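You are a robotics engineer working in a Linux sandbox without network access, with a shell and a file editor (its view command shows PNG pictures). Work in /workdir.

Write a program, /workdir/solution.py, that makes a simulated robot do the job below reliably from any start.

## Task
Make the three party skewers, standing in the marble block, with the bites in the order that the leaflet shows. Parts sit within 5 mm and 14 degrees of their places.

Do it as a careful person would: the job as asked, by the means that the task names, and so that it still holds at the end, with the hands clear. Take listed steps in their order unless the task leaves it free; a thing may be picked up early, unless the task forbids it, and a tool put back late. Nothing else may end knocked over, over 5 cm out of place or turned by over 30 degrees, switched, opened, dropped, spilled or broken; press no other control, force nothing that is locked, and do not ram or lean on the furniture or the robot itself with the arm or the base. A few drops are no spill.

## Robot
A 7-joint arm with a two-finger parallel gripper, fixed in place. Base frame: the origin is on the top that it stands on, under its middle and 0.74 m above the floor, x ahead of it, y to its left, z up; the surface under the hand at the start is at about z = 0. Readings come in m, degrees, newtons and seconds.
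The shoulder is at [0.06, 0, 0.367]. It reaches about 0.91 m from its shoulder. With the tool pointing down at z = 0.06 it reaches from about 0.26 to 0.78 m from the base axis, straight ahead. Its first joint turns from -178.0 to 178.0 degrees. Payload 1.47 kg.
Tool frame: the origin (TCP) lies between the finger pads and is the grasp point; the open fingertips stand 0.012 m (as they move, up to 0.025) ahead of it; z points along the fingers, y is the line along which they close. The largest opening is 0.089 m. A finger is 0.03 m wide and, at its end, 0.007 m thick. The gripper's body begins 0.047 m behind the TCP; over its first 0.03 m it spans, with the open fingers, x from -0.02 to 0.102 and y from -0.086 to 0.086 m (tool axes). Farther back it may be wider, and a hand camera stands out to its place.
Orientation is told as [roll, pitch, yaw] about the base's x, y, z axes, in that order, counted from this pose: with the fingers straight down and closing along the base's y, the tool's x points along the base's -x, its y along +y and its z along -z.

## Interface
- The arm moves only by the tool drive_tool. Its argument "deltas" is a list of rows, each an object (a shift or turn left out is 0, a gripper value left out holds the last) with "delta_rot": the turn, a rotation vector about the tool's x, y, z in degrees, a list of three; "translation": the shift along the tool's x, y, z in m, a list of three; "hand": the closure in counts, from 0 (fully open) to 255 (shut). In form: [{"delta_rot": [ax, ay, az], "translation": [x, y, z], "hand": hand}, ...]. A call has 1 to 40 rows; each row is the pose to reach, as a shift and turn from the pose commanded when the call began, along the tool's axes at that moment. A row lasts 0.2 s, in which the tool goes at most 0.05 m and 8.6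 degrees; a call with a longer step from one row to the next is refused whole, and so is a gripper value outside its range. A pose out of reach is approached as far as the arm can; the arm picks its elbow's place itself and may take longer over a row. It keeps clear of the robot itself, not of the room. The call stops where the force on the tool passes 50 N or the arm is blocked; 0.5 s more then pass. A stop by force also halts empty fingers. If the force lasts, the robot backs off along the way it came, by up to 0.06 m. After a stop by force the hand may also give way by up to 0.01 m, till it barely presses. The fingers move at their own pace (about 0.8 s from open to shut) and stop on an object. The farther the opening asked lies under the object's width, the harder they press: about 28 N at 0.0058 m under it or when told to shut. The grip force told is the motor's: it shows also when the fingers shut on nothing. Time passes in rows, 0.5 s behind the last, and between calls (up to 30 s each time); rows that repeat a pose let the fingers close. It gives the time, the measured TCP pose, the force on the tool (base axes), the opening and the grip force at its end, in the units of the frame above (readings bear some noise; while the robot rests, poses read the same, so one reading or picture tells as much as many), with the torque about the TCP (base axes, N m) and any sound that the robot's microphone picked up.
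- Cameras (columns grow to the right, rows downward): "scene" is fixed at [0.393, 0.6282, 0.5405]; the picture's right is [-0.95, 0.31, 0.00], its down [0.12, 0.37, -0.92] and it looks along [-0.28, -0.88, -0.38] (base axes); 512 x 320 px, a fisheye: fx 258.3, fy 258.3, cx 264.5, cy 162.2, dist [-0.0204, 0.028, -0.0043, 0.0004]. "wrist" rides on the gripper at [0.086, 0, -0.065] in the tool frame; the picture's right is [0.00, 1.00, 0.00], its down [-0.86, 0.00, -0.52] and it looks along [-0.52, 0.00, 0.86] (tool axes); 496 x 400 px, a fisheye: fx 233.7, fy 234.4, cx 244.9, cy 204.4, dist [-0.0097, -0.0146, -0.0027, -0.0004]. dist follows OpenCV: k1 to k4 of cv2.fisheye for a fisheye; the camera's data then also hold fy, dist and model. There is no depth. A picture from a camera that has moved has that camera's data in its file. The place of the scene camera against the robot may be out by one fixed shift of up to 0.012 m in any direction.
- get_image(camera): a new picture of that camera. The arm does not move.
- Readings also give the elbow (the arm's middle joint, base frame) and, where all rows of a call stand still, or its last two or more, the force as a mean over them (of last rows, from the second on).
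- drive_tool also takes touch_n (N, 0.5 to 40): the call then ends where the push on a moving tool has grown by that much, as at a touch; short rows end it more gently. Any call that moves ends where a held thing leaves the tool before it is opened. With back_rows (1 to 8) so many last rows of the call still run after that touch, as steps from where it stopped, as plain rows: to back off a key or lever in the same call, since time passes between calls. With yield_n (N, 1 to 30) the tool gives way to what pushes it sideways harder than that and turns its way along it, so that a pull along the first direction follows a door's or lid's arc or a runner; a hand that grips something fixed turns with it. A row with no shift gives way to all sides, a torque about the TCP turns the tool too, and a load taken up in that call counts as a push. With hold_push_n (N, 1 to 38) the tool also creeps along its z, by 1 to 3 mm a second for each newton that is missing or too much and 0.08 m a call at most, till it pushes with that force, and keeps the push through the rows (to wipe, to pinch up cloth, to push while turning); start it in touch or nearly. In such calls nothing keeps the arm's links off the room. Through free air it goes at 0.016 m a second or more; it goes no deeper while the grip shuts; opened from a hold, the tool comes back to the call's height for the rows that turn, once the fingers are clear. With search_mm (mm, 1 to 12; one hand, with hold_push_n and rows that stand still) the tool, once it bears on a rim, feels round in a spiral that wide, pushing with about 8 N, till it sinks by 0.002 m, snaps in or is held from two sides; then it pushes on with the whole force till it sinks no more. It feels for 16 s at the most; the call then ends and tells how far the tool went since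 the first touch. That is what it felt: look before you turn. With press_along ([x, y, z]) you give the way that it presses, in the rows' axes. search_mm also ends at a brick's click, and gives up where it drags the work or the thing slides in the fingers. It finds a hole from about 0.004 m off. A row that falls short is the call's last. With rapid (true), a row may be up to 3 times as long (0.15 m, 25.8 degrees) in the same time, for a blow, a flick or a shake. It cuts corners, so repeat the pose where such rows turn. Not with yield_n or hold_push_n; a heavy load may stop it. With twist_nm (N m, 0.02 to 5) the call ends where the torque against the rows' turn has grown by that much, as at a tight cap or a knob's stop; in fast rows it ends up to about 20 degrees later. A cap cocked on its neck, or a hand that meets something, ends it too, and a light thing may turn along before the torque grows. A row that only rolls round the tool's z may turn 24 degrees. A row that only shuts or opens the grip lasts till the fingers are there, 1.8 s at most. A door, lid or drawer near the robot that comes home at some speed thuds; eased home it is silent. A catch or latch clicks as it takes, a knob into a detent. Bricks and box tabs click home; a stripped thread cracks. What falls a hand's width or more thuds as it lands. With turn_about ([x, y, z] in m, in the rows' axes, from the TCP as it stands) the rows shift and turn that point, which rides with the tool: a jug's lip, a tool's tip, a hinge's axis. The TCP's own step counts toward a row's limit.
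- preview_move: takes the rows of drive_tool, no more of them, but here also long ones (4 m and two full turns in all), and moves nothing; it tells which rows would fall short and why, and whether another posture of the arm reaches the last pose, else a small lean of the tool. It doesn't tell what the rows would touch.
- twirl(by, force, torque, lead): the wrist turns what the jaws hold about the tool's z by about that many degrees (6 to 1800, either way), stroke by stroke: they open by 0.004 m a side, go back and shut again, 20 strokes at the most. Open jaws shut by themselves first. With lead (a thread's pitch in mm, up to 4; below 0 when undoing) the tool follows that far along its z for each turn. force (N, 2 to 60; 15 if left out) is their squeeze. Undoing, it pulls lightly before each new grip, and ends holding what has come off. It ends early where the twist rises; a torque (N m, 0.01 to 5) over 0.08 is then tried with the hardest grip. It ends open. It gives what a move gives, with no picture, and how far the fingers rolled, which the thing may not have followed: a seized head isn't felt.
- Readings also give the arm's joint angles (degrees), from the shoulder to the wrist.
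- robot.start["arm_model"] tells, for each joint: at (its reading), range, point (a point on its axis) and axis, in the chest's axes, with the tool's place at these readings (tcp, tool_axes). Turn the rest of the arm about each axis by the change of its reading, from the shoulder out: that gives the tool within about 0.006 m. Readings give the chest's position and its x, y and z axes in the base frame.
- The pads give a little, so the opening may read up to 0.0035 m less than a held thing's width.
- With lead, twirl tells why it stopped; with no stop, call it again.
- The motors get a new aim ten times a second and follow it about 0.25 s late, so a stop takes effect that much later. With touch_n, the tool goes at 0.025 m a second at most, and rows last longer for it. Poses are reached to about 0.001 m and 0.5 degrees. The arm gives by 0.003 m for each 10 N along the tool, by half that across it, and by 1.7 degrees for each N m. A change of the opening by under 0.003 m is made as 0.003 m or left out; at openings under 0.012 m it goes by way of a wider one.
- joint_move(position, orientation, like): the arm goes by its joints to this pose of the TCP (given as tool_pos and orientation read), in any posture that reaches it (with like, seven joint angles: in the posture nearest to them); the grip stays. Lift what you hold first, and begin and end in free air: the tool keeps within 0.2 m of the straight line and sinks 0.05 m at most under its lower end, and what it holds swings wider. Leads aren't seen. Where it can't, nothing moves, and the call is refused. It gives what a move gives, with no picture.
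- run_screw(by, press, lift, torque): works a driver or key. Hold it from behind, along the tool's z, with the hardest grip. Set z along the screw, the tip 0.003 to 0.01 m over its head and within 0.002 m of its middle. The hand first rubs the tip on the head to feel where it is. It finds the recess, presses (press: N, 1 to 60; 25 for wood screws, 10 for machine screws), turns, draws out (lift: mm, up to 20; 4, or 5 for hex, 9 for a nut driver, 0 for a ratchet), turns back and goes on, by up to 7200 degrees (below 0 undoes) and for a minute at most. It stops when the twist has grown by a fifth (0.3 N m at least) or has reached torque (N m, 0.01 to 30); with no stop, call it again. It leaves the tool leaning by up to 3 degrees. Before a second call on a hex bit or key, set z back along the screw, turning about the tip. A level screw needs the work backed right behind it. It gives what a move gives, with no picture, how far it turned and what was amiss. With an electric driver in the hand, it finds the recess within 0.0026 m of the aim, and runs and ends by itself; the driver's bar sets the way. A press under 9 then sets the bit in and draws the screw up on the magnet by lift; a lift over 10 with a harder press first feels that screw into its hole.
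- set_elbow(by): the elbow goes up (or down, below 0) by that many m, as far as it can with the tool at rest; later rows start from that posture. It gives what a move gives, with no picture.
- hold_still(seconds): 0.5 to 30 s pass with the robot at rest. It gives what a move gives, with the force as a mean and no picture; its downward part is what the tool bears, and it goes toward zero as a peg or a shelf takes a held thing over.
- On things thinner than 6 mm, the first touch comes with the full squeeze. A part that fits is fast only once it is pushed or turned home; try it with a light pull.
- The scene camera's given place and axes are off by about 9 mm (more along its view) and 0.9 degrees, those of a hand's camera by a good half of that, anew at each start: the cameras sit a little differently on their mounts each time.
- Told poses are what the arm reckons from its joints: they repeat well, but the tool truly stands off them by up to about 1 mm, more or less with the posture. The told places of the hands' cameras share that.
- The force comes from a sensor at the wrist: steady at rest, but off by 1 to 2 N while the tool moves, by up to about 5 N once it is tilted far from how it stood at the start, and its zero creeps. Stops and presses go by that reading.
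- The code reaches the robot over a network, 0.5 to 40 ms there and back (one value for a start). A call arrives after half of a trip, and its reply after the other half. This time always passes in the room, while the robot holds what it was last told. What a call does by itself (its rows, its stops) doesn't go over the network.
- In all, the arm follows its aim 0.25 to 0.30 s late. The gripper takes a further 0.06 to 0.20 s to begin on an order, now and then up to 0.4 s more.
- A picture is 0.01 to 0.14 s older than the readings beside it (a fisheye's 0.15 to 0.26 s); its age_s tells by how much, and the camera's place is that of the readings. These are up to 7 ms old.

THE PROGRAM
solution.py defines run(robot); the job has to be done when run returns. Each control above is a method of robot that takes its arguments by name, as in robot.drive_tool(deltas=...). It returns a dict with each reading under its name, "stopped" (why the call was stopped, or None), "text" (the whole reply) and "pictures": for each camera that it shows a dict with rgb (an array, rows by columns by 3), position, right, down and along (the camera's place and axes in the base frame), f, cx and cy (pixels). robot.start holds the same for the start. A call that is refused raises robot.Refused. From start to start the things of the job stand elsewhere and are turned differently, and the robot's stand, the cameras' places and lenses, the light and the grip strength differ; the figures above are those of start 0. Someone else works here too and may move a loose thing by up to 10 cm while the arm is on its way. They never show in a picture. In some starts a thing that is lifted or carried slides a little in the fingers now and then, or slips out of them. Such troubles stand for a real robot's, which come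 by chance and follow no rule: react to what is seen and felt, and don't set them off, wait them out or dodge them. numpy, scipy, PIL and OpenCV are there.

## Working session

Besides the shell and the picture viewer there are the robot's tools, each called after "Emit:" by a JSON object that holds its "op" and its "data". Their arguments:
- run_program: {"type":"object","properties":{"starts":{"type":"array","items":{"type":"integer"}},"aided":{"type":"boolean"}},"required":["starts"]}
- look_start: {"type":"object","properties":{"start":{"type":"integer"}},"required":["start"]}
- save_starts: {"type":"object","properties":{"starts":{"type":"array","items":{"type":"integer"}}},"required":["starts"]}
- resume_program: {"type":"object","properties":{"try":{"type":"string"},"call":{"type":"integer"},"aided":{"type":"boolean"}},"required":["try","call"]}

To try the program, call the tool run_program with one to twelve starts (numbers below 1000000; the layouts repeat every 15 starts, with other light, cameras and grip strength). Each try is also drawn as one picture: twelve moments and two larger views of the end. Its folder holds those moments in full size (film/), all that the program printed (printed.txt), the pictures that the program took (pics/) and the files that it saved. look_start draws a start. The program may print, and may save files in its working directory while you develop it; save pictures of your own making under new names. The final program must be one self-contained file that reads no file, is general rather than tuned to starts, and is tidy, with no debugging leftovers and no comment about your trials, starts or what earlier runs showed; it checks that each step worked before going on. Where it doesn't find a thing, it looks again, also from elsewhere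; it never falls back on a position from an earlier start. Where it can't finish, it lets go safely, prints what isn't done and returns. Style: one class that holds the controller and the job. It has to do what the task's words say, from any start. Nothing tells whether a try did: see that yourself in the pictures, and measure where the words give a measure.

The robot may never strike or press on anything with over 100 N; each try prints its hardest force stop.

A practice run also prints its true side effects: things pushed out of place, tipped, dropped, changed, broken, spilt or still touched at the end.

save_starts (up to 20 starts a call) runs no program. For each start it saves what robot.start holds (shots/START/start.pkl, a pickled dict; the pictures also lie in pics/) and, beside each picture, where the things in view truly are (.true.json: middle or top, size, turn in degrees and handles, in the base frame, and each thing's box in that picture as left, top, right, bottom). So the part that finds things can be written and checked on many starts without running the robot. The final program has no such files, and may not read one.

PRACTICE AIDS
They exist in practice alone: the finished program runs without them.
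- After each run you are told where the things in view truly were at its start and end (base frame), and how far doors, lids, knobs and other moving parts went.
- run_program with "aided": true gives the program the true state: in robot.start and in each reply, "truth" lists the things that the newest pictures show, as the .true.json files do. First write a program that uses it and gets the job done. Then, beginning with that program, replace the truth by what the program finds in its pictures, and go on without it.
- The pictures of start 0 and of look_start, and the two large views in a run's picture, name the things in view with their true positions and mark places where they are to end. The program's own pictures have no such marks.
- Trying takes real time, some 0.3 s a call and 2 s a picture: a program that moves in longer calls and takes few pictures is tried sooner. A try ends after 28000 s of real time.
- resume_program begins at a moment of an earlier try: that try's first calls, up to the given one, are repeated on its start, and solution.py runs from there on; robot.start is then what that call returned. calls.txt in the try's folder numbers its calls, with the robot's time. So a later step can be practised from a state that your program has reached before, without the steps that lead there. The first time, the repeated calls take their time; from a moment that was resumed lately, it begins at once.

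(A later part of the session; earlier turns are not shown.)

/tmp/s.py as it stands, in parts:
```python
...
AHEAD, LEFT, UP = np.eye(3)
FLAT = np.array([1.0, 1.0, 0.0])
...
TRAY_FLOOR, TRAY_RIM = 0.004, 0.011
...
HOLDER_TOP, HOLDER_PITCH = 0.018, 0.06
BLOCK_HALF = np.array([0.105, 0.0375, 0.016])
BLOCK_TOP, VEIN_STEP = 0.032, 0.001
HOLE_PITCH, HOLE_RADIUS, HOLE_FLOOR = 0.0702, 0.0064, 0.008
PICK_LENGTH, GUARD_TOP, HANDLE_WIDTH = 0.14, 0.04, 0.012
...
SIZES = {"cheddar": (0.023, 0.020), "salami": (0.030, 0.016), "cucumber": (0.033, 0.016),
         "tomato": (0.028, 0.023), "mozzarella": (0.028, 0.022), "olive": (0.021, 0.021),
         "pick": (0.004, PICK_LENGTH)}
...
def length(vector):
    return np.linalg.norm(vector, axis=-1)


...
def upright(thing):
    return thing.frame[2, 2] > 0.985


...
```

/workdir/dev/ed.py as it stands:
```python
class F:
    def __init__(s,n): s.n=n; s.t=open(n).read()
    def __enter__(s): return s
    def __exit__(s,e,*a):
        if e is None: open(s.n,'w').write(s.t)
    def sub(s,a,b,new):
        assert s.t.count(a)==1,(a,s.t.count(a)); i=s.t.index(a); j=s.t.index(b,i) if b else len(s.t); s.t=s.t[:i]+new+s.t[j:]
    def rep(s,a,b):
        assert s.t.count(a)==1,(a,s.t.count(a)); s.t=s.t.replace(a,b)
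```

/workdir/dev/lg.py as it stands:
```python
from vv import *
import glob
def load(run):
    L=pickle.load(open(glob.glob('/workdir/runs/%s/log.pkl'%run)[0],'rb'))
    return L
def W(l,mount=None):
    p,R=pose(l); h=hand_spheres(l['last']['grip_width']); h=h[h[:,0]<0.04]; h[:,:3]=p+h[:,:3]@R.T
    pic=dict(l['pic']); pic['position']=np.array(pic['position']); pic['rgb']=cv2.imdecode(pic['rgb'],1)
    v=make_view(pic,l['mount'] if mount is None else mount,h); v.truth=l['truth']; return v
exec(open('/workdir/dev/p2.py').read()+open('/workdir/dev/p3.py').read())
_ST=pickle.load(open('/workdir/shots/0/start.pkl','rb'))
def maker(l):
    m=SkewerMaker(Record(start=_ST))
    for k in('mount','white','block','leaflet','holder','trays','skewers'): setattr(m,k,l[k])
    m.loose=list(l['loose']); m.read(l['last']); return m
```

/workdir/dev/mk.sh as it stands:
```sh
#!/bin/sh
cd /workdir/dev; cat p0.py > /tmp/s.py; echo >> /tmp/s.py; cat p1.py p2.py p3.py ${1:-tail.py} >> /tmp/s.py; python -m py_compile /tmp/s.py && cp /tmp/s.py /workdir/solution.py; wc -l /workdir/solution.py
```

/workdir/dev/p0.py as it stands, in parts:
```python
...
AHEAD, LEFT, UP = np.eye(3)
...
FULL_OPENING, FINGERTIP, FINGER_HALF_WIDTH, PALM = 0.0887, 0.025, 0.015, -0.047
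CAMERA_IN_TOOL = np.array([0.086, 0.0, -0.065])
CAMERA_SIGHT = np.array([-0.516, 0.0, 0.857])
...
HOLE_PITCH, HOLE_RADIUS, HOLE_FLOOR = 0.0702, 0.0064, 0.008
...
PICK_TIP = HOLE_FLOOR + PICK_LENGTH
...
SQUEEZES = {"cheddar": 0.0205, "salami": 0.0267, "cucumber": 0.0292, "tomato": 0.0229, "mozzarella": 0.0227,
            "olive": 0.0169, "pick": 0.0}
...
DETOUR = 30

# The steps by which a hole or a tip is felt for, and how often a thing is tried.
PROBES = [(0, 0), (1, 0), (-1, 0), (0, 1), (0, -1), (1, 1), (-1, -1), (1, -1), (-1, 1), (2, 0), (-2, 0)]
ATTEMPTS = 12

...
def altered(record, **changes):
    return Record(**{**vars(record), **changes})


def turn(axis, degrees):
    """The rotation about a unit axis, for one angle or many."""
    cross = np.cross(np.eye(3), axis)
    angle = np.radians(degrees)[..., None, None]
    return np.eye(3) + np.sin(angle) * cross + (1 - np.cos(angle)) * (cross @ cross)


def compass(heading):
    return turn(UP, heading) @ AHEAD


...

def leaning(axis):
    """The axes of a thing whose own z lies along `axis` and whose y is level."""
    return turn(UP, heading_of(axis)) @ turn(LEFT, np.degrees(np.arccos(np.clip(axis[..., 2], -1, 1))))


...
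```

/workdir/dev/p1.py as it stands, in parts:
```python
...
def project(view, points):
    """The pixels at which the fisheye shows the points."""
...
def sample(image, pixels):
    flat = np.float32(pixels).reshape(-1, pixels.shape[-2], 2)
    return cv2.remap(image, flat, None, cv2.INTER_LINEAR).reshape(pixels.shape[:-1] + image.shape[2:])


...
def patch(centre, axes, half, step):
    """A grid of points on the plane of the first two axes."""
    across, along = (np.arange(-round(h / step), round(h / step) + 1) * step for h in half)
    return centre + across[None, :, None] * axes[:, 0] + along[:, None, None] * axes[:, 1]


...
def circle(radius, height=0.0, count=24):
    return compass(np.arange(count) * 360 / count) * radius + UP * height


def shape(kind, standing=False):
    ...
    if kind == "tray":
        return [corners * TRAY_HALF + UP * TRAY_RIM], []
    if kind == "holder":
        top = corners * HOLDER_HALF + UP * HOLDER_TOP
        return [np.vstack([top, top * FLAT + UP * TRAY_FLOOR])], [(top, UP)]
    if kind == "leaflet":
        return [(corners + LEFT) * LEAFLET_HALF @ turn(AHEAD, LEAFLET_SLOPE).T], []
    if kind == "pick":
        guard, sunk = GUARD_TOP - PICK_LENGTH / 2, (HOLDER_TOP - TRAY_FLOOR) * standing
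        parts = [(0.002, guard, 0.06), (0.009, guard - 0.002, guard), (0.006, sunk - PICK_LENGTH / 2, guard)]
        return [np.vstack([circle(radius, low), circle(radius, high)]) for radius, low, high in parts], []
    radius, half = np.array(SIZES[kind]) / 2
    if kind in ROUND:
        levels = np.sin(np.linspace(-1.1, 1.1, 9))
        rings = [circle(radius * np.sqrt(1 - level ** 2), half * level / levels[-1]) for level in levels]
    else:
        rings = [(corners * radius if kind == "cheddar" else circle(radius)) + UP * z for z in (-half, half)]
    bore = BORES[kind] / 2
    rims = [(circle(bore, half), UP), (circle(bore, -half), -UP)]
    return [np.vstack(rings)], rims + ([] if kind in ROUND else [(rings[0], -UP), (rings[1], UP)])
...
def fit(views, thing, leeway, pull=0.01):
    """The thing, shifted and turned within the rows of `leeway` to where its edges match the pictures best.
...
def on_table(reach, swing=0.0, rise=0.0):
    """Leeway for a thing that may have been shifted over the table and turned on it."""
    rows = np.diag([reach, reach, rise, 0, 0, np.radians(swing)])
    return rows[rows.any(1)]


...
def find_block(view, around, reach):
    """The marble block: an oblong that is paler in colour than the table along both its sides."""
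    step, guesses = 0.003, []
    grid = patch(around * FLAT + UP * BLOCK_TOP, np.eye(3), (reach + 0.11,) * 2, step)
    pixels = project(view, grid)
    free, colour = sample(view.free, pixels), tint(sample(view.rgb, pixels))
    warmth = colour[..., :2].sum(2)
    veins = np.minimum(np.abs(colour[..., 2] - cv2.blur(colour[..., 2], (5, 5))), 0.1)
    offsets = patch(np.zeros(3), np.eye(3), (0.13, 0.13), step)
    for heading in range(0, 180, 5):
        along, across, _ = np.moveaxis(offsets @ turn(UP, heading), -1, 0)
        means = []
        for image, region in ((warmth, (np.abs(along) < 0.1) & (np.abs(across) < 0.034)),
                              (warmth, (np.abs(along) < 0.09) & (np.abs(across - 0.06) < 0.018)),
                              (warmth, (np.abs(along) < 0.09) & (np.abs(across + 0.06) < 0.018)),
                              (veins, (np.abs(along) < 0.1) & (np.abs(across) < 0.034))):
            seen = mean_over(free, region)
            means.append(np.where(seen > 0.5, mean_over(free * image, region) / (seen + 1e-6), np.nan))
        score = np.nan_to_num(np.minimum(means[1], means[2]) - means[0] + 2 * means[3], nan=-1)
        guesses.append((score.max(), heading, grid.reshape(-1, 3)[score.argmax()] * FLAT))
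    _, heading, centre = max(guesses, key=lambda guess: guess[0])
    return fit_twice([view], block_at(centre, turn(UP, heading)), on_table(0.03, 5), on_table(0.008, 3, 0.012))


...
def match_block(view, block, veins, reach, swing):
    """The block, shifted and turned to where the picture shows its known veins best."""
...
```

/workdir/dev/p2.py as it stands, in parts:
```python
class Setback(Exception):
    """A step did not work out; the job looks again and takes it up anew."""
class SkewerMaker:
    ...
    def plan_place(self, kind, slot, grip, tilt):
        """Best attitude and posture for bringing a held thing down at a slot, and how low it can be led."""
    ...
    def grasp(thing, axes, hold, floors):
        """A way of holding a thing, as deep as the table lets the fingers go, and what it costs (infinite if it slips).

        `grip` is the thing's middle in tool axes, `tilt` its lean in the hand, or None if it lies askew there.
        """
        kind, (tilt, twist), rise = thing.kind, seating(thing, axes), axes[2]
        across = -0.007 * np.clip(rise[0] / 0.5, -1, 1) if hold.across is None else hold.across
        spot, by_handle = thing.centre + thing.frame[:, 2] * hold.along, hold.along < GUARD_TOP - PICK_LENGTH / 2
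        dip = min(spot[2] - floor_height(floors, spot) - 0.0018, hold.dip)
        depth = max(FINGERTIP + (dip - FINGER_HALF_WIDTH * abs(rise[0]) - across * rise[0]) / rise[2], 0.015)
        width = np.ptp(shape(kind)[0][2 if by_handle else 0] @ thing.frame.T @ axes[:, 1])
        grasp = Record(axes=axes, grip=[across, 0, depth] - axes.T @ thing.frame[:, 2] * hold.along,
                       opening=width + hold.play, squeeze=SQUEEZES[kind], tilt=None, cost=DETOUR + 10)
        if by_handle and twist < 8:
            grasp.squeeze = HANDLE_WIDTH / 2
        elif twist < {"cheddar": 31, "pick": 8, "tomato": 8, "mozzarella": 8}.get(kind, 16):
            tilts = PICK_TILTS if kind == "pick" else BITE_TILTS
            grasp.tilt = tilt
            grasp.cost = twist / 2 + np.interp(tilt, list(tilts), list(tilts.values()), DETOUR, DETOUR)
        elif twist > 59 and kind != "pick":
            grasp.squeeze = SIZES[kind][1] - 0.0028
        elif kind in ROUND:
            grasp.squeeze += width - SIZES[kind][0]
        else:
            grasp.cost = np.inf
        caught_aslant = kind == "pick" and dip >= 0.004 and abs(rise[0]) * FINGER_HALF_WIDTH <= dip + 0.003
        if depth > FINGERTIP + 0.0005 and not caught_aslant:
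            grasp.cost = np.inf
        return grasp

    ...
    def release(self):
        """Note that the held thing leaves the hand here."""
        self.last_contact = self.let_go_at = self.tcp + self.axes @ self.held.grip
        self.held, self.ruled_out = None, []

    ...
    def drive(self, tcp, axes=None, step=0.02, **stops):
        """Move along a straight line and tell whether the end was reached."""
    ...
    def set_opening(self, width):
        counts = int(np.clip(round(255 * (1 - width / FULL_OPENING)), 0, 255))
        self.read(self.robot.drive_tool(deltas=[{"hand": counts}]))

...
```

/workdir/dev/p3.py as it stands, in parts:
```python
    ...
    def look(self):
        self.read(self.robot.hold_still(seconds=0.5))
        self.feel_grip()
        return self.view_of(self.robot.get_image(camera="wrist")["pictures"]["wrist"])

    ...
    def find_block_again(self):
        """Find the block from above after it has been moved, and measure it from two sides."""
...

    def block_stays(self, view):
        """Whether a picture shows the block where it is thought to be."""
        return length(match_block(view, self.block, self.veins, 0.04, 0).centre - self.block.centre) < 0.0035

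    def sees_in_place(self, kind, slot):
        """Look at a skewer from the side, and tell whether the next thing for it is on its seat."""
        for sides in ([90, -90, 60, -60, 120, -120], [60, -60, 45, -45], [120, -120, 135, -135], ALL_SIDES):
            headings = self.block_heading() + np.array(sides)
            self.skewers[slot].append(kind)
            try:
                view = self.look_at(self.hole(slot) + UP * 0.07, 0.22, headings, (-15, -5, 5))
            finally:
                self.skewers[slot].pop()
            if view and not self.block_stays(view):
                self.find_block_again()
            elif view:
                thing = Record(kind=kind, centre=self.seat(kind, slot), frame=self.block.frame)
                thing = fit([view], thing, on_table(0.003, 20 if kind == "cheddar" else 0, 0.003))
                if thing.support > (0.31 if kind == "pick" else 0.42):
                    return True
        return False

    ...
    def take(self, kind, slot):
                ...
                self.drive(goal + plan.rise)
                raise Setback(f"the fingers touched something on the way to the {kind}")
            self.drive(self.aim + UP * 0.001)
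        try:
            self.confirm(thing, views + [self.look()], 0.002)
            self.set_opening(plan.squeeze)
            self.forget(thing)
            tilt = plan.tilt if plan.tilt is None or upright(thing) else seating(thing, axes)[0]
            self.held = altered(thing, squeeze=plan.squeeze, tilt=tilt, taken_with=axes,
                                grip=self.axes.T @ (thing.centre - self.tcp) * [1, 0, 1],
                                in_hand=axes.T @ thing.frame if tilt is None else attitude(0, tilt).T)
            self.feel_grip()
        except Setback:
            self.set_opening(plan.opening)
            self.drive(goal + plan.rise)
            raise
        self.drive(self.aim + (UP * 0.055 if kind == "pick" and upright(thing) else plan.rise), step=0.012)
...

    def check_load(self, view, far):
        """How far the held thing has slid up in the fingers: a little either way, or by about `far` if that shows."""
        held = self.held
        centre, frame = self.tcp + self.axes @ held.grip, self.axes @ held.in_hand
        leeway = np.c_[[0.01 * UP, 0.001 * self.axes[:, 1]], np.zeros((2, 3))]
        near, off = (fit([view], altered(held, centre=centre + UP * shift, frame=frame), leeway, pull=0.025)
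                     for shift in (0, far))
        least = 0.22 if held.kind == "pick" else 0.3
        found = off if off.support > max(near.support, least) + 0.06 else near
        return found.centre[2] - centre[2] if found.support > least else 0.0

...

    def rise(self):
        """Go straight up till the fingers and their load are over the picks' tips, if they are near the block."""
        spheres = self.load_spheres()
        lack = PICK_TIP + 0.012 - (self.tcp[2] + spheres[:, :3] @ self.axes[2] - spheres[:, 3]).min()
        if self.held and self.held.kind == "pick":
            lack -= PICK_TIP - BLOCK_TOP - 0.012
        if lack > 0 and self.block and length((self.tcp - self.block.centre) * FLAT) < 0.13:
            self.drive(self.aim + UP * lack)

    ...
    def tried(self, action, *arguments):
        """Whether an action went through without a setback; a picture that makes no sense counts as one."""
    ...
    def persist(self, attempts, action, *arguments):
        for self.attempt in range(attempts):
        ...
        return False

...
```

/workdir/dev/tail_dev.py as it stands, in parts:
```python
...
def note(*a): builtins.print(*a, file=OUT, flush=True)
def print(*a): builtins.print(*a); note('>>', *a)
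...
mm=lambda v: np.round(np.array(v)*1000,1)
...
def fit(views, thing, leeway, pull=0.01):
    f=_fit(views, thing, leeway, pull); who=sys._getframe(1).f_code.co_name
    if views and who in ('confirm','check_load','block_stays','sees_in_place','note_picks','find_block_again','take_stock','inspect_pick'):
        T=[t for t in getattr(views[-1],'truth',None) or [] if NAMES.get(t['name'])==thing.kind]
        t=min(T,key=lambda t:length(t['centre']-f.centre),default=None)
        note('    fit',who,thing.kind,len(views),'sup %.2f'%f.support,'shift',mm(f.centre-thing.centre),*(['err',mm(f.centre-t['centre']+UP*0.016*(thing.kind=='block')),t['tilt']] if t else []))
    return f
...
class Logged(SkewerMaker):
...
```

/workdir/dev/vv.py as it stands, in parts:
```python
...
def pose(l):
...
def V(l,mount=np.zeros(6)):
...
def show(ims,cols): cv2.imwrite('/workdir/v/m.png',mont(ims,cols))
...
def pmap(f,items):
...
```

```bash
cd /workdir/dev; cat > t_al4.py <<'E'
from lg import *
def job(run):
    L=load(run); out=[]
    for i,l in enumerate(L):
        h=l['held']
        if l['tag']=='place' and h and h.kind=='pick' and L[i-1]['tag']=='take' and abs(h.tilt)<25 and upright(h) and L[i+1]['tag']=='place':
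            slot=[k for k in range(3) if not l['skewers'][k]][0]; b=l['block']
            hole=b.centre+b.frame[:,0]*HOLE_PITCH*(slot-1)
            pg,Rg=pose(L[i-1]); ph,Rh=pose(l); pf,Rf=pose(L[i+1])
            ways=np.array([np.cross(Rh[:,1],UP),Rh[:,1]])
            a=Rg.T@UP; an=h.in_hand[:,2]
            row=[run,i,h.tilt,*(np.degrees(a-an)[:2])]
            for p,R in((ph,Rh),(pf,Rf)):
                foot=p+R@(h.grip-an*0.07)
                row+=list(1000*ways@(foot-hole))+list(1000*ways@(p+R@(h.grip+an*0.042)-hole))
            out.append(row)
    return out
if __name__=='__main__':
    runs=[d.split('/')[-2] for d in sorted(glob.glob('/workdir/runs/0[23]*/log.pkl')) if d.split('/')[-2]>'021']
    R=sum(pmap(job,runs),[]); A=np.array([r[3:] for r in R]); print(len(A))
    print('grasp lean x,y | hover foot x y, grip x y | final foot x y grip x y')
    print(np.median(A,0).round(2)); print(A.std(0).round(2)); print(np.abs(A).max(0).round(2))
    for r in R[:25]: print(r[0],r[1],r[2],np.round(r[3:],1))
E
python t_al4.py
```

```text
108
grasp lean x,y | hover foot x y, grip x y | final foot x y grip x y
[ 0.    0.    0.04  0.06  0.02  0.06 -0.04  0.05 -0.01  0.08]
[0.12 0.11 0.67 6.77 0.56 6.77 0.69 6.78 0.58 6.83]
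[ 0.3   0.3   2.88 70.18  2.29 70.18  3.4  70.4   2.43 70.97]
021_start200 15 0 [ 0.3 -0.1  0.3  0.8  0.1  0.8 -0.2  0.3 -0.2  0.1]
021_start200 21 0 [ 0.2  0.2  0.1  0.2  0.1  0.2 -0.2  0.3 -0.2  0.3]
021_start200 27 0 [ 0.   0.   0.1 -0.8 -0.3 -0.8 -0.1  0.2 -0.5  0.2]
021_start201 15 0 [-0.1 -0.1 -0.2  0.1 -0.2  0.1  0.6 -0.3  0.6 -0.3]
021_start201 21 0 [-0.1 -0.  -0.7 -1.  -0.5 -1.  -0.7  0.4 -0.5  0.4]
021_start201 27 0 [-0.2  0.  -0.3  1.5 -0.1  1.5 -1.   0.7 -1.   1.1]
021_start202 28 0 [-0.   0.2 -1.  -0.2 -0.6 -0.2 -0.8 -0.1 -0.5 -0.1]
021_start202 34 0 [ 0.   0.1  0.2  1.1  0.2  1.1  0.  -0.5  0.  -0.7]
021_start202 40 0 [ 0.1 -0.1  0.3  0.2  0.1  0.2  0.5  0.2  0.3  0.2]
021_start203 16 0 [ 0.2 -0.1  0.5 -0.4  0.5 -0.4 -0.1  0.  -0.1  0. ]
021_start203 22 10 [ 0.1 -0.2  0.   0.5  0.   0.5  0.6 -0.   0.6  0.2]
021_start203 28 20 [-0.1  0.  -0.2 -0.  -0.4 -0.   0.7  0.   0.5  0.2]
021_start204 15 0 [ 0.   0.  -0.1 -0.1  0.1 -0.1 -0.9  0.2 -0.7  0. ]
021_start204 21 0 [-0.2 -0.1  0.1  0.1 -0.1  0.1  0.5 -0.3  0.3 -0.3]
021_start204 27 0 [-0.1 -0.   0.1  0.5 -0.1  0.5  1.1 -0.7  0.9 -0.9]
021_start205 15 0 [ 0.1  0.2 -0.7  0.8 -0.3  0.8  0.2  0.5  0.2  0.7]
021_start205 21 0 [-0.1  0.1  0.6  0.1  0.4  0.1 -0.5  0.4 -0.7  0.4]
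021_start205 27 0 [ 0.1  0.   0.2  0.1 -0.   0.1 -0.2  0.3 -0.4  0.3]
021_start206 15 0 [ 0.2 -0.1  1.3  0.4  1.1  0.4  0.2 -0.2  0.  -0.4]
021_start206 21 0 [ 0.1  0.  -0.6  1.8 -0.2  1.8  0.1  0.2  0.5  0.2]
021_start206 27 0 [ 0.1  0.1 -0.1  1.9  0.1  1.9 -0.1  0.3  0.1  0.3]
021_start207 15 0 [ 0.   0.   0.9  0.1  0.5  0.1  1.2 -0.6  0.8 -0.6]
021_start207 21 0 [ 0.2 -0.1 -0.   0.3 -0.   0.3  0.6  0.3  0.6  0.3]
021_start207 27 0 [ 0.  -0.1 -0.1  0.8 -0.1  0.8 -0.3  0.3 -0.3  0.3]
021_start208 15 0 [-0.1  0.   0.3 -0.3  0.3 -0.3 -0.3  0.5 -0.3  0.3]
```

```bash
cd /workdir/dev; cat > t_bs2.py <<'E'
from lg import *
def job(run):
    L=load(run); out=[]; V=[l['veins'] for l in L if l.get('veins') is not None]
    if not V: return []
    for i,l in enumerate(L):
        if l['tag'] in('place','sees_in_place') and l['truth']:
            v=W(l); b=l['block']; m=match_block(v,b,V[0],0.04,0)
            T=[t for t in l['truth'] if t['name']=='marble block']
            true=length((T[0]['centre']-b.centre)*FLAT) if T else np.nan
            top=patch(b.centre+UP*BLOCK_TOP,b.frame,BLOCK_HALF[:2],0.005)
            shown=sample(v.free,project(v,top)).mean()
            s=b.centre+UP*BLOCK_TOP-v.eye; s/=length(s); d=m.centre-b.centre
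            out.append((run,i,l['tag'],l['held'] and l['held'].tilt,shown,m.likeness,1000*length(d),1000*length(np.cross(d,s)),1000*true))
    return out
if __name__=='__main__':
    runs=[d.split('/')[-2] for d in sorted(glob.glob('/workdir/runs/0[23]*/log.pkl')) if d.split('/')[-2]>'025']
    R=sum(pmap(job,runs),[]); pickle.dump(R,open('/tmp/bs.pkl','wb')); A=np.array([r[4:] for r in R]); print(len(A))
    ok=A[:,4]<3
    for q in (0,1,5,50,95,99,100): print(q,np.nanpercentile(A[ok],q,axis=0).round(2))
    for r in R:
        if r[6]>2.8 or r[8]>2.5 or r[5]<0.3 or r[4]<0.4: print('%s %d %s %s shown %.2f like %.2f d %.1f cross %.1f true %.1f'%r)
E
time python t_bs2.py
```

```text
916
0 [0.08 0.1  0.   0.   0.31]
1 [0.43 0.23 0.   0.   0.31]
5 [0.83 0.3  0.   0.   0.51]
50 [1.   0.56 1.   0.56 0.89]
95 [1.   0.84 1.41 1.31 1.53]
99 [1.   0.88 2.24 1.91 1.74]
100 [ 1.    0.9  24.76 24.73  1.74]
025_start201 155 place 30 shown 0.88 like 0.28 d 0.0 cross 0.0 true 1.0
025_start201 183 place 65 shown 0.44 like 0.13 d 0.0 cross 0.0 true 1.0
025_start201 184 place 65 shown 0.57 like 0.11 d 0.0 cross 0.0 true 1.0
026_start203 98 place 64 shown 0.34 like 0.33 d 2.2 cross 2.2 true 0.8
026_start203 118 place 74 shown 0.26 like 0.27 d 1.0 cross 1.0 true 0.8
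026_start205 153 place 68 shown 0.66 like 0.28 d 1.4 cross 1.3 true 0.9
026_start205 154 place 68 shown 0.72 like 0.25 d 1.4 cross 1.3 true 0.9
026_start205 181 place 38 shown 0.83 like 0.25 d 0.0 cross 0.0 true 0.9
026_start205 182 place 38 shown 0.85 like 0.29 d 0.0 cross 0.0 true 0.9
026_start205 204 place 70 shown 0.62 like 0.21 d 1.0 cross 1.0 true 0.9
026_start205 205 place 70 shown 0.70 like 0.23 d 1.0 cross 1.0 true 0.9
026_start207 62 place 84 shown 0.24 like 0.22 d 1.0 cross 1.0 true 0.9
026_start207 63 place 84 shown 0.37 like 0.31 d 1.4 cross 1.2 true 0.9
026_start207 242 place 30 shown 0.85 like 0.26 d 1.0 cross 0.9 true 0.3
026_start207 268 place 30 shown 0.83 like 0.26 d 1.0 cross 1.0 true 0.3
027_start203 116 place -56 shown 1.00 like 0.30 d 2.2 cross 0.4 true 0.6
027_start207 114 place 74 shown 0.32 like 0.21 d 1.0 cross 1.0 true 0.9
027_start213 47 place 84 shown 0.28 like 0.35 d 1.0 cross 1.0 true 1.4
028_start215 100 place 30 shown 0.97 like 0.30 d 0.0 cross 0.0 true 0.9
028_start215 113 place 30 shown 0.87 like 0.23 d 0.0 cross 0.0 true 0.9
028_start215 119 place 30 shown 0.89 like 0.30 d 0.0 cross 0.0 true 0.9
028_start216 81 place 30 shown 0.93 like 0.30 d 1.0 cross 1.0 true 0.8
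028_start216 82 place 30 shown 0.88 like 0.25 d 0.0 cross 0.0 true 0.8
028_start216 94 place 30 shown 0.81 like 0.28 d 1.0 cross 1.0 true 0.8
028_start216 99 place 30 shown 0.87 like 0.29 d 1.0 cross 1.0 true 0.8
028_start216 100 place 30 shown 0.84 like 0.27 d 0.0 cross 0.0 true 0.8
028_start217 82 place 30 shown 0.88 like 0.27 d 0.0 cross 0.0 true 0.6
028_start217 94 place 30 shown 0.85 like 0.24 d 1.0 cross 1.0 true 0.6
028_start217 99 place 30 shown 0.92 like 0.30 d 0.0 cross 0.0 true 0.6
028_start217 100 place 30 shown 0.88 like 0.29 d 0.0 cross 0.0 true 0.6
028_start219 82 place 30 shown 0.87 like 0.28 d 1.0 cross 1.0 true 0.9
028_start219 94 place 30 shown 0.82 like 0.27 d 0.0 cross 0.0 true 0.9
028_start219 100 place 30 shown 0.86 like 0.29 d 1.0 cross 1.0 true 0.9
028_start220 58 place 53 shown 0.79 like 0.29 d 1.0 cross 1.0 true 1.5
028_start220 107 place 30 shown 0.87 like 0.27 d 1.0 cross 1.0 true 1.5
028_start221 65 sees_in_place None shown 1.00 like 0.52 d 2.8 cross 1.9 true 1.5
028_start221 82 place 30 shown 0.86 like 0.29 d 0.0 cross 0.0 true 1.5
028_start221 94 place 30 shown 0.84 like 0.27 d 0.0 cross 0.0 true 1.5
028_start222 98 place 30 shown 0.83 like 0.26 d 0.0 cross 0.0 true 0.5
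029_start215 102 place 30 shown 0.87 like 0.23 d 0.0 cross 0.0 true 0.8
029_start223 79 place 30 shown 0.87 like 0.27 d 0.0 cross 0.0 true 1.7
029_start223 86 place 30 shown 0.90 like 0.30 d 0.0 cross 0.0 true 1.7
029_start223 103 place 30 shown 0.91 like 0.29 d 1.0 cross 1.0 true 1.7
029_start224 94 place 30 shown 0.84 like 0.30 d 0.0 cross 0.0 true 0.8
035_start314 30 place 64 shown 0.09 like 0.10 d 24.8 cross 24.7 true 0.9
035_start314 34 place 64 shown 0.09 like 0.11 d 17.5 cross 17.3 true 1.0
035_start314 38 place 64 shown 0.08 like 0.11 d 24.1 cross 24.1 true 1.0
035_start314 86 place -30 shown 1.00 like 0.57 d 2.8 cross 2.3 true 1.2
035_start314 87 place -30 shown 0.99 like 0.47 d 3.6 cross 1.5 true 1.2
035_start314 141 place 30 shown 0.84 like 0.29 d 0.0 cross 0.0 true 1.2
035_start6319 88 place 30 shown 0.91 like 0.28 d 1.4 cross 1.4 true 1.5
035_start6319 89 place 30 shown 0.88 like 0.27 d 0.0 cross 0.0 true 1.5
035_start6319 106 place 30 shown 0.88 like 0.29 d 1.4 cross 1.3 true 1.5
035_start6319 107 place 30 shown 0.84 like 0.29 d 1.4 cross 1.3 true 1.5
real	0m59.319s
user	1m53.516s
sys	0m3.170s
```

```bash
cd /workdir/dev; cat > /tmp/e.py <<'E'
import sys; sys.path.insert(0,'/workdir/dev')
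from ed import F
with F('p1.py') as f:
    f.sub('''        guard, sunk = GUARD_TOP''','''    radius, half = np.array(SIZES[kind]) / 2''','''        foot, guard = (HOLDER_TOP - TRAY_FLOOR) * standing - PICK_LENGTH / 2, GUARD_TOP - PICK_LENGTH / 2
        parts = ([(0.002, guard), (0.002, 0.06)], [(0.009, guard - 0.0005), (0.009, guard)],
                 [(0.0057 if standing else 0.0037, foot), (0.0057, foot + 0.004), (0.0057, guard)])
        return [np.vstack([circle(*ring) for ring in part]) for part in parts], []
''')
E
python /tmp/e.py; grep -n -A14 'if kind == "hole"' p1.py; python t_al.py
```

```text
81:    if kind == "hole":
82-        return [], [(circle(HOLE_RADIUS, BLOCK_TOP), UP)]
83-    if kind == "tray":
84-        return [corners * TRAY_HALF + UP * TRAY_RIM], []
85-    if kind == "holder":
86-        top = corners * HOLDER_HALF + UP * HOLDER_TOP
87-        return [np.vstack([top, top * FLAT + UP * TRAY_FLOOR])], [(top, UP)]
88-    if kind == "leaflet":
89-        return [(corners + LEFT) * LEAFLET_HALF @ turn(AHEAD, LEAFLET_SLOPE).T], []
90-    if kind == "pick":
91-        foot, guard = (HOLDER_TOP - TRAY_FLOOR) * standing - PICK_LENGTH / 2, GUARD_TOP - PICK_LENGTH / 2
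92-        parts = ([(0.002, guard), (0.002, 0.06)], [(0.009, guard - 0.0005), (0.009, guard)],
93-                 [(0.0057 if standing else 0.0037, foot), (0.0057, foot + 0.004), (0.0057, guard)])
94-        return [np.vstack([circle(*ring) for ring in part]) for part in parts], []
95-    radius, half = np.array(SIZES[kind]) / 2
115
touches [  2 104   0   3   0   0   0   0   0   0   2   3   1]
median [ 1.    0.76  0.45 -0.47 -0.1   0.01 -0.17  0.5   0.11 -0.03  0.06]
sd [2.21 0.09 0.07 0.51 0.37 1.27 0.77 1.45 6.62 1.9  1.48]
min [  0.     0.45   0.17  -1.92  -1.04  -6.41  -2.55  -5.64 -70.27 -15.68 -13.82]
021_start203 22 t10 n=1 sup 0.60 0.28 hole -0.8 -0.4 foot -0.7 1.9 off 0.1 2.7 err -0.9 1.3
021_start203 28 t20 n=1 sup 0.57 0.24 hole -0.1 0.6 foot -5.4 -0.0 off -5.4 -0.7 err -3.2 -0.0
021_start204 27 t0 n=1 sup 0.67 0.48 hole 0.3 -0.3 foot -1.7 0.5 off -1.9 1.3 err -1.5 0.6
021_start207 27 t0 n=1 sup 0.81 0.45 hole -1.4 0.2 foot 0.9 0.1 off 2.2 0.7 err -0.5 0.2
021_start208 15 t0 n=1 sup 0.69 0.41 hole -1.2 0.0 foot -0.9 -1.9 off 0.6 -2.2 err -0.7 -0.8
021_start208 27 t10 n=3 sup 0.69 0.33 hole -1.1 0.5 foot -0.1 0.2 off 1.1 -0.4 err -0.7 -0.1
021_start209 20 t0 n=1 sup 0.62 0.40 hole -1.3 0.4 foot 1.2 -0.4 off 2.4 0.4 err 0.8 -0.3
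021_start210 27 t10 n=1 sup 0.78 0.39 hole -0.6 -0.1 foot 1.0 0.7 off 2.1 0.6 err 0.1 0.3
021_start211 15 t10 n=1 sup 0.59 0.45 hole -0.5 -0.7 foot -0.0 0.6 off 0.7 2.1 err 0.0 0.5
021_start211 21 t10 n=1 sup 0.73 0.35 hole -0.5 0.2 foot 2.2 -0.3 off 3.1 -0.3 err 0.7 0.3
023_start211 14 t10 n=1 sup 0.55 0.44 hole -0.2 -1.0 foot 0.9 0.7 off 1.0 1.8 err 0.3 0.5
023_start211 20 t10 n=1 sup 0.68 0.31 hole -0.5 -0.5 foot 0.9 0.6 off 2.0 1.0 err 0.8 0.7
024_start208 125 t10 n=1 sup 0.58 0.32 hole 0.1 0.4 foot -0.3 -0.3 off -0.6 -0.2 err -0.4 -0.1
024_start208 397 t10 n=3 sup 0.85 0.34 hole -1.0 0.1 foot 1.0 0.0 off 3.1 -70.3 err -0.3 0.3
025_start201 21 t0 n=1 sup 0.68 0.46 hole -0.8 -0.1 foot 0.7 -0.7 off 0.6 -2.6 err 0.2 -0.7
025_start203 148 t20 n=0 sup 0.81 0.24 hole 0.0 0.1 foot 5.1 -2.5 off 8.0 -0.3 err -10.7 -5.7
025_start204 73 t0 n=1 sup 0.74 0.44 hole -0.2 -0.6 foot -0.4 0.3 off -0.5 3.0 err -0.0 0.6
027_start203 68 t20 n=0 sup 0.81 0.17 hole 0.4 0.2 foot -6.4 -0.9 off -5.6 0.2 err -15.7 -13.8
027_start212 80 t0 n=10 sup 0.75 0.40 hole -0.7 -0.5 foot -1.1 -0.6 off 0.0 -0.1 err 0.8 -0.1
027_start212 146 t0 n=11 sup 0.69 0.39 hole -0.1 0.6 foot 0.6 1.1 off 0.3 1.2 err 0.6 0.2
027_start212 287 t0 n=11 sup 0.67 0.40 hole -0.7 0.0 foot -0.3 1.0 off 0.4 1.4 err -0.4 0.5
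027_start212 352 t0 n=10 sup 0.77 0.43 hole -0.4 0.2 foot 0.5 0.8 off 1.2 0.9 err -0.5 -0.2
027_start212 414 t0 n=3 sup 0.69 0.38 hole -1.1 -0.1 foot 0.2 -1.4 off 0.6 -0.6 err 0.9 -0.1
028_start215 27 t0 n=12 sup 0.45 0.34 hole 0.6 -0.0 foot 2.3 -0.0 off 1.2 -1.5 err 2.1 0.3
028_start218 27 t20 n=1 sup 0.67 0.38 hole -0.4 0.1 foot 1.0 1.0 off 1.6 2.4 err -0.8 0.6
028_start221 15 t0 n=1 sup 0.76 0.44 hole -1.2 -0.3 foot -1.9 1.0 off -0.5 2.4 err -0.6 0.1
028_start221 21 t0 n=1 sup 0.73 0.40 hole -0.8 -0.3 foot 0.1 -1.0 off 1.1 -2.0 err 0.1 -0.6
028_start222 15 t0 n=1 sup 0.70 0.49 hole -1.2 -0.2 foot 1.0 -0.2 off 2.4 -0.4 err -0.1 0.0
029_start224 21 t0 n=1 sup 0.89 0.55 hole 0.1 0.1 foot -0.2 -0.3 off -1.9 -1.6 err 0.6 -0.4
035_start314 15 t0 n=11 sup 0.77 0.49 hole -1.9 0.2 foot -0.5 0.0 off 1.6 0.7 err 0.1 -0.6
035_start6319 27 t0 n=1 sup 0.90 0.56 hole 0.2 0.1 foot 1.7 -2.0 off 1.7 -1.7 err 0.7 -1.0
```

```bash
cd /workdir/dev; cat > /tmp/e.py <<'E'
import sys; sys.path.insert(0,'/workdir/dev')
from ed import F
with F('p3.py') as f:
    f.sub('''    def block_stays(self, view):''','''    def sees_in_place(''','''    def shows_block(self, view):
        """Whether enough of the block's top is in a picture to tell its place."""
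        top = patch(self.block.centre + UP * BLOCK_TOP, self.block.frame, BLOCK_HALF[:2], 0.005)
        return sample(view.free, project(view, top)).mean() > 0.2

    def block_stays(self, view):
        """Whether a picture shows the block where it is thought to be, judged across the line of sight."""
        sight = self.block.centre + UP * BLOCK_TOP - view.eye
        shift = match_block(view, self.block, self.veins, 0.04, 0).centre - self.block.centre
        return length(np.cross(shift, sight)) < 0.0033 * length(sight)

''')
    f.sub('''    def check_load(self, view, far):''','''    def rise(self):''','''    def load(self):
        """The held thing, where the readings put it."""
        return altered(self.held, centre=self.tcp + self.axes @ self.held.grip, frame=self.axes @ self.held.in_hand)

    def check_slide(self, view, far):
        """How far the held thing has slid up in the fingers: a little either way, or by about `far` if that shows."""
        load = self.load()
        leeway = np.c_[[0.01 * UP, 0.001 * self.axes[:, 1]], np.zeros((2, 3))]
        near, off = (fit([view], altered(load, centre=load.centre + UP * shift), leeway, pull=0.025)
                     for shift in (0, far))
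        least = 0.22 if load.kind == "pick" else 0.3
        found = off if off.support > max(near.support, least) + 0.06 else near
        return found.centre[2] - load.centre[2] if found.support > least else 0.0

    def check_lean(self, view):
        """Note how the held pick has swivelled between the fingers, and return the angle; 0 if it does not show."""
        held, pick, guesses = self.held, self.load(), []
        pivot = held.grip + held.in_hand[:, 2] * held.along
        for angle in np.arange(-18, 18.1, 0.5):
            swivel = turn(LEFT, angle)
            grip = pivot + swivel @ (held.grip - pivot)
            guess = altered(pick, centre=self.tcp + self.axes @ grip, frame=self.axes @ swivel @ held.in_hand)
            support = fit([view], guess, np.r_[0.0015 * self.axes[:, 1], 0, 0, 0][None]).support
            guesses.append((support - abs(angle) / 300, angle, grip))
        support, angle, grip = max(guesses, key=lambda guess: guess[0])
        if support < 0.25:
            return 0.0
        held.grip, held.in_hand, held.tilt = grip, turn(LEFT, angle) @ held.in_hand, held.tilt - angle
        return angle

    def hover(self, slot):
        """Bring the held thing over its slot, make sure of the block's place, and return the plan and a picture."""
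        held = self.held
        for measured in range(3):
            plan = held.tilt is not None and self.plan_place(held.kind, slot, held.grip, held.tilt)
            if not plan or not np.isfinite(plan.cost):
                raise Setback(f"the {held.kind} has to be taken another way")
            self.travel(plan.joints)
            view = self.look()
            if self.block_stays(view) if self.shows_block(view) else measured:
                return plan, view
            self.find_block_again()
        raise Setback("the block is not where it should be")

    def feel_way_in(self, spot, axes, entry, travel):
        """Lower the held thing's underside over a spot, `travel` below the height `entry` or till it touches.

        It tells how far in the thing has gone, and draws it back if that is not far enough.
        """
        underside = self.held.grip - self.held.in_hand[:, 2] * SIZES[self.held.kind][1] / 2
        tcp = spot + UP * entry - axes @ underside
        self.drive(tcp + UP * 0.011, axes, touch_n=6)
        tcp -= (self.tcp + self.axes @ underside - spot) * FLAT
        self.drive(tcp + UP * 0.005, touch_n=3)
        self.drive(tcp - UP * travel, step=0.005, touch_n=3)
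        depth = (tcp - self.tcp)[2]
        if depth < FAR_ENOUGH:
            self.drive(tcp + UP * 0.015)
        return depth

    def stand_pick(self, slot):
        """Stand the held pick in its hole; a miss knocks it askew in the fingers, so it is then aimed anew by sight."""
        for missed, probe in enumerate(PROBES[:1] + PROBES[:5]):
            plan, view = self.hover(slot)
            if missed:
                plan.axes = plan.axes @ turn(LEFT, -self.check_lean(view))
            else:
                slid = min(self.check_slide(view, -0.018), 0.002)
                self.held.grip = self.held.grip + plan.axes.T @ UP * slid
                self.held.along -= slid
            hole = fit([view], Record(kind="hole", centre=self.hole(slot), frame=np.eye(3)), on_table(0.004), pull=0.02)
            spot = self.hole(slot) + (hole.centre - self.hole(slot)) * (hole.support > 0.45) * (1 if missed else 0.5)
            spot += probe @ sideways(plan.axes) * 0.002
            travel = BLOCK_TOP - HOLE_FLOOR + 0.005 - min(slid, 0)
            if self.feel_way_in(spot, plan.axes, BLOCK_TOP, travel) >= FAR_ENOUGH:
                return self.look()
            self.rise()
        raise Setback("the pick does not go into its hole")

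    def thread_bite(self, slot):
        """Thread the held bite on its pick, feeling for the tip, and see that it was not just pushed up in the fingers."""
        held = self.held
        plan, view = self.hover(slot)
        held.grip = held.grip + plan.axes.T @ UP * min(self.check_slide(view, 0), 0.002)
        for probe in PROBES:
            spot = self.hole(slot) + probe @ sideways(plan.axes) * 0.0026
            depth = self.feel_way_in(spot, plan.axes, PICK_TIP, PICK_TIP + SIZES[held.kind][1] / 2 - plan.low)
            if depth >= FAR_ENOUGH:
                view = self.look()
                if self.check_slide(view, 0.018) > max(depth - FAR_ENOUGH, 0.008):
                    break
                return view
        raise Setback(f"the {held.kind} does not go on its pick")

    def place(self, slot):
        """Bring the held thing to its place on a skewer, and let go."""
        kind = self.held.kind
        view = self.stand_pick(slot) if kind == "pick" else self.thread_bite(slot)
        if self.shows_block(view) and not self.block_stays(view):
            raise Setback(f"the block has moved under the {kind}")
        self.release()
        self.set_opening(0.024 if kind == "pick" else SIZES[kind][0] + 0.012)
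        self.rise()

''')
    f.rep('''self.held = altered(thing, squeeze=plan.squeeze, tilt=tilt, taken_with=axes,''','''self.held = altered(thing, squeeze=plan.squeeze, along=plan.along, tilt=tilt, taken_with=axes,''')
with F('p2.py') as f:
    f.rep('''opening=width + hold.play, squeeze=SQUEEZES[kind], tilt=None, cost=DETOUR + 10)''','''along=hold.along, opening=width + hold.play, squeeze=SQUEEZES[kind], tilt=None, cost=DETOUR + 10)''')
with F('p0.py') as f:
    f.rep('''# The steps by which a hole or a tip is felt for, and how often a thing is tried.''','''# The steps by which a hole or a tip is felt for, the depth that shows it found, and how often a thing is tried.''')
    f.rep('''ATTEMPTS = 12''','''FAR_ENOUGH = 0.013
ATTEMPTS = 12''')
    f.rep('''def leaning(axis):''','''def sideways(axes):
    """The two level directions across and along the line on which the fingers close."""
    return np.array([np.cross(axes[:, 1], UP), axes[:, 1]])


def leaning(axis):''')
E
python /tmp/e.py; grep -n "check_load" *.py | grep -v "^t_\|final_031"; cat ../runs/027_start212/printed.txt | head -40
```

```text
tail_dev.py:13:    if views and who in ('confirm','check_load','block_stays','sees_in_place','note_picks','find_block_again','take_stock','inspect_pick'):
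ABORT
```

```bash
cd /workdir/dev; cat > /tmp/e.py <<'E'
import sys; sys.path.insert(0,'/workdir/dev')
from ed import F
with F('p3.py') as f:
    f.sub('''    def check_lean(self, view):''','''    def hover(self, slot):''','''    def check_lean(self, view):
        """Note how the held pick has swivelled between the pads, and return the angle; 0 if it does not show."""
        held, pick, axis = self.held, self.load(), self.axes[:, 1]
        arm, guesses = self.axes @ (held.grip - PAD_MIDDLE), []
        leeway = [np.r_[np.cross(axis, arm), axis] * 0.04, np.r_[axis * 0.0015, 0, 0, 0]]
        for swivel in turn(axis, np.arange(-15, 16, 3)):
            guess = altered(pick, centre=pick.centre + swivel @ arm - arm, frame=swivel @ pick.frame)
            guesses.append(fit([view], guess, leeway))
        found = max(guesses, key=lambda guess: guess.support)
        angle = np.degrees(np.arcsin(np.cross(pick.frame[:, 2], found.frame[:, 2]) @ axis)) * (found.support > 0.28)
        held.grip = PAD_MIDDLE + turn(LEFT, angle) @ (held.grip - PAD_MIDDLE)
        held.in_hand, held.tilt = turn(LEFT, angle) @ held.in_hand, held.tilt - angle
        return angle

''')
    f.rep('''                self.held.along -= slid
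''','')
    f.rep('''squeeze=plan.squeeze, along=plan.along, tilt''','''squeeze=plan.squeeze, tilt''')
with F('p2.py') as f:
    f.rep('''along=hold.along, opening=width''','''opening=width''')
with F('p0.py') as f:
    f.rep('''CAMERA_IN_TOOL =''','''PAD_MIDDLE = np.array([0.0, 0.0, 0.01])
CAMERA_IN_TOOL =''')
with F('tail_dev.py') as f:
    f.rep("'check_load',","'check_slide','stand_pick',")
    f.t+='''
_fw=Logged.feel_way_in
def feel_way_in(self,spot,axes,entry,travel):
    u=self.held.grip-self.held.in_hand[:,2]*SIZES[self.held.kind][1]/2; errs=[]; d=self.drive
    def drive(*a,**k):
        r=d(*a,**k); errs.append(mm(sideways(axes)@(self.tcp+self.axes@u-spot))); return r
    self.drive=drive
    if self.held.kind=='pick' and BIAS and not getattr(self.held,'biased',0):
        self.held.biased=1; b=compass(self.random.uniform(0,360))*BIAS; note('   BIAS',mm(sideways(axes)@b)); spot=spot+b
    try: r=_fw(self,spot,axes,entry,travel)
    finally: del self.drive
    note('   feel',self.held.kind,'depth %.1f'%(1000*r),*errs); return r
Logged.feel_way_in=feel_way_in
_cl=Logged.check_lean
def check_lean(self,view):
    a=_cl(self,view); p=self.load(); T=[t for t in view.truth or [] if t['name']=='party pick']; t=min(T,key=lambda t:length(t['centre']-p.centre),default=None)
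    note('   lean %.1f'%a,'now %.1f'%np.degrees(np.arccos(p.frame[2,2])),'sup %.2f'%fit([view],p,on_table(0.0015)).support,t and (mm(sideways(self.axes)@(p.centre-t['centre'])),t['tilt'])); return a
Logged.check_lean=check_lean
BIAS=0
'''
E
python /tmp/e.py
cat > tail_x.py <<'E'

BIAS=0.0035
def work(self):
    self.persist(4, self.survey)
    for slot in range(3): self.persist(3, self.advance, 'pick', slot)
Logged.work=work
E
cat tail_dev.py tail_x.py > /tmp/tx.py; ./mk.sh /tmp/tx.py
```

```text
1747 /workdir/solution.py
```

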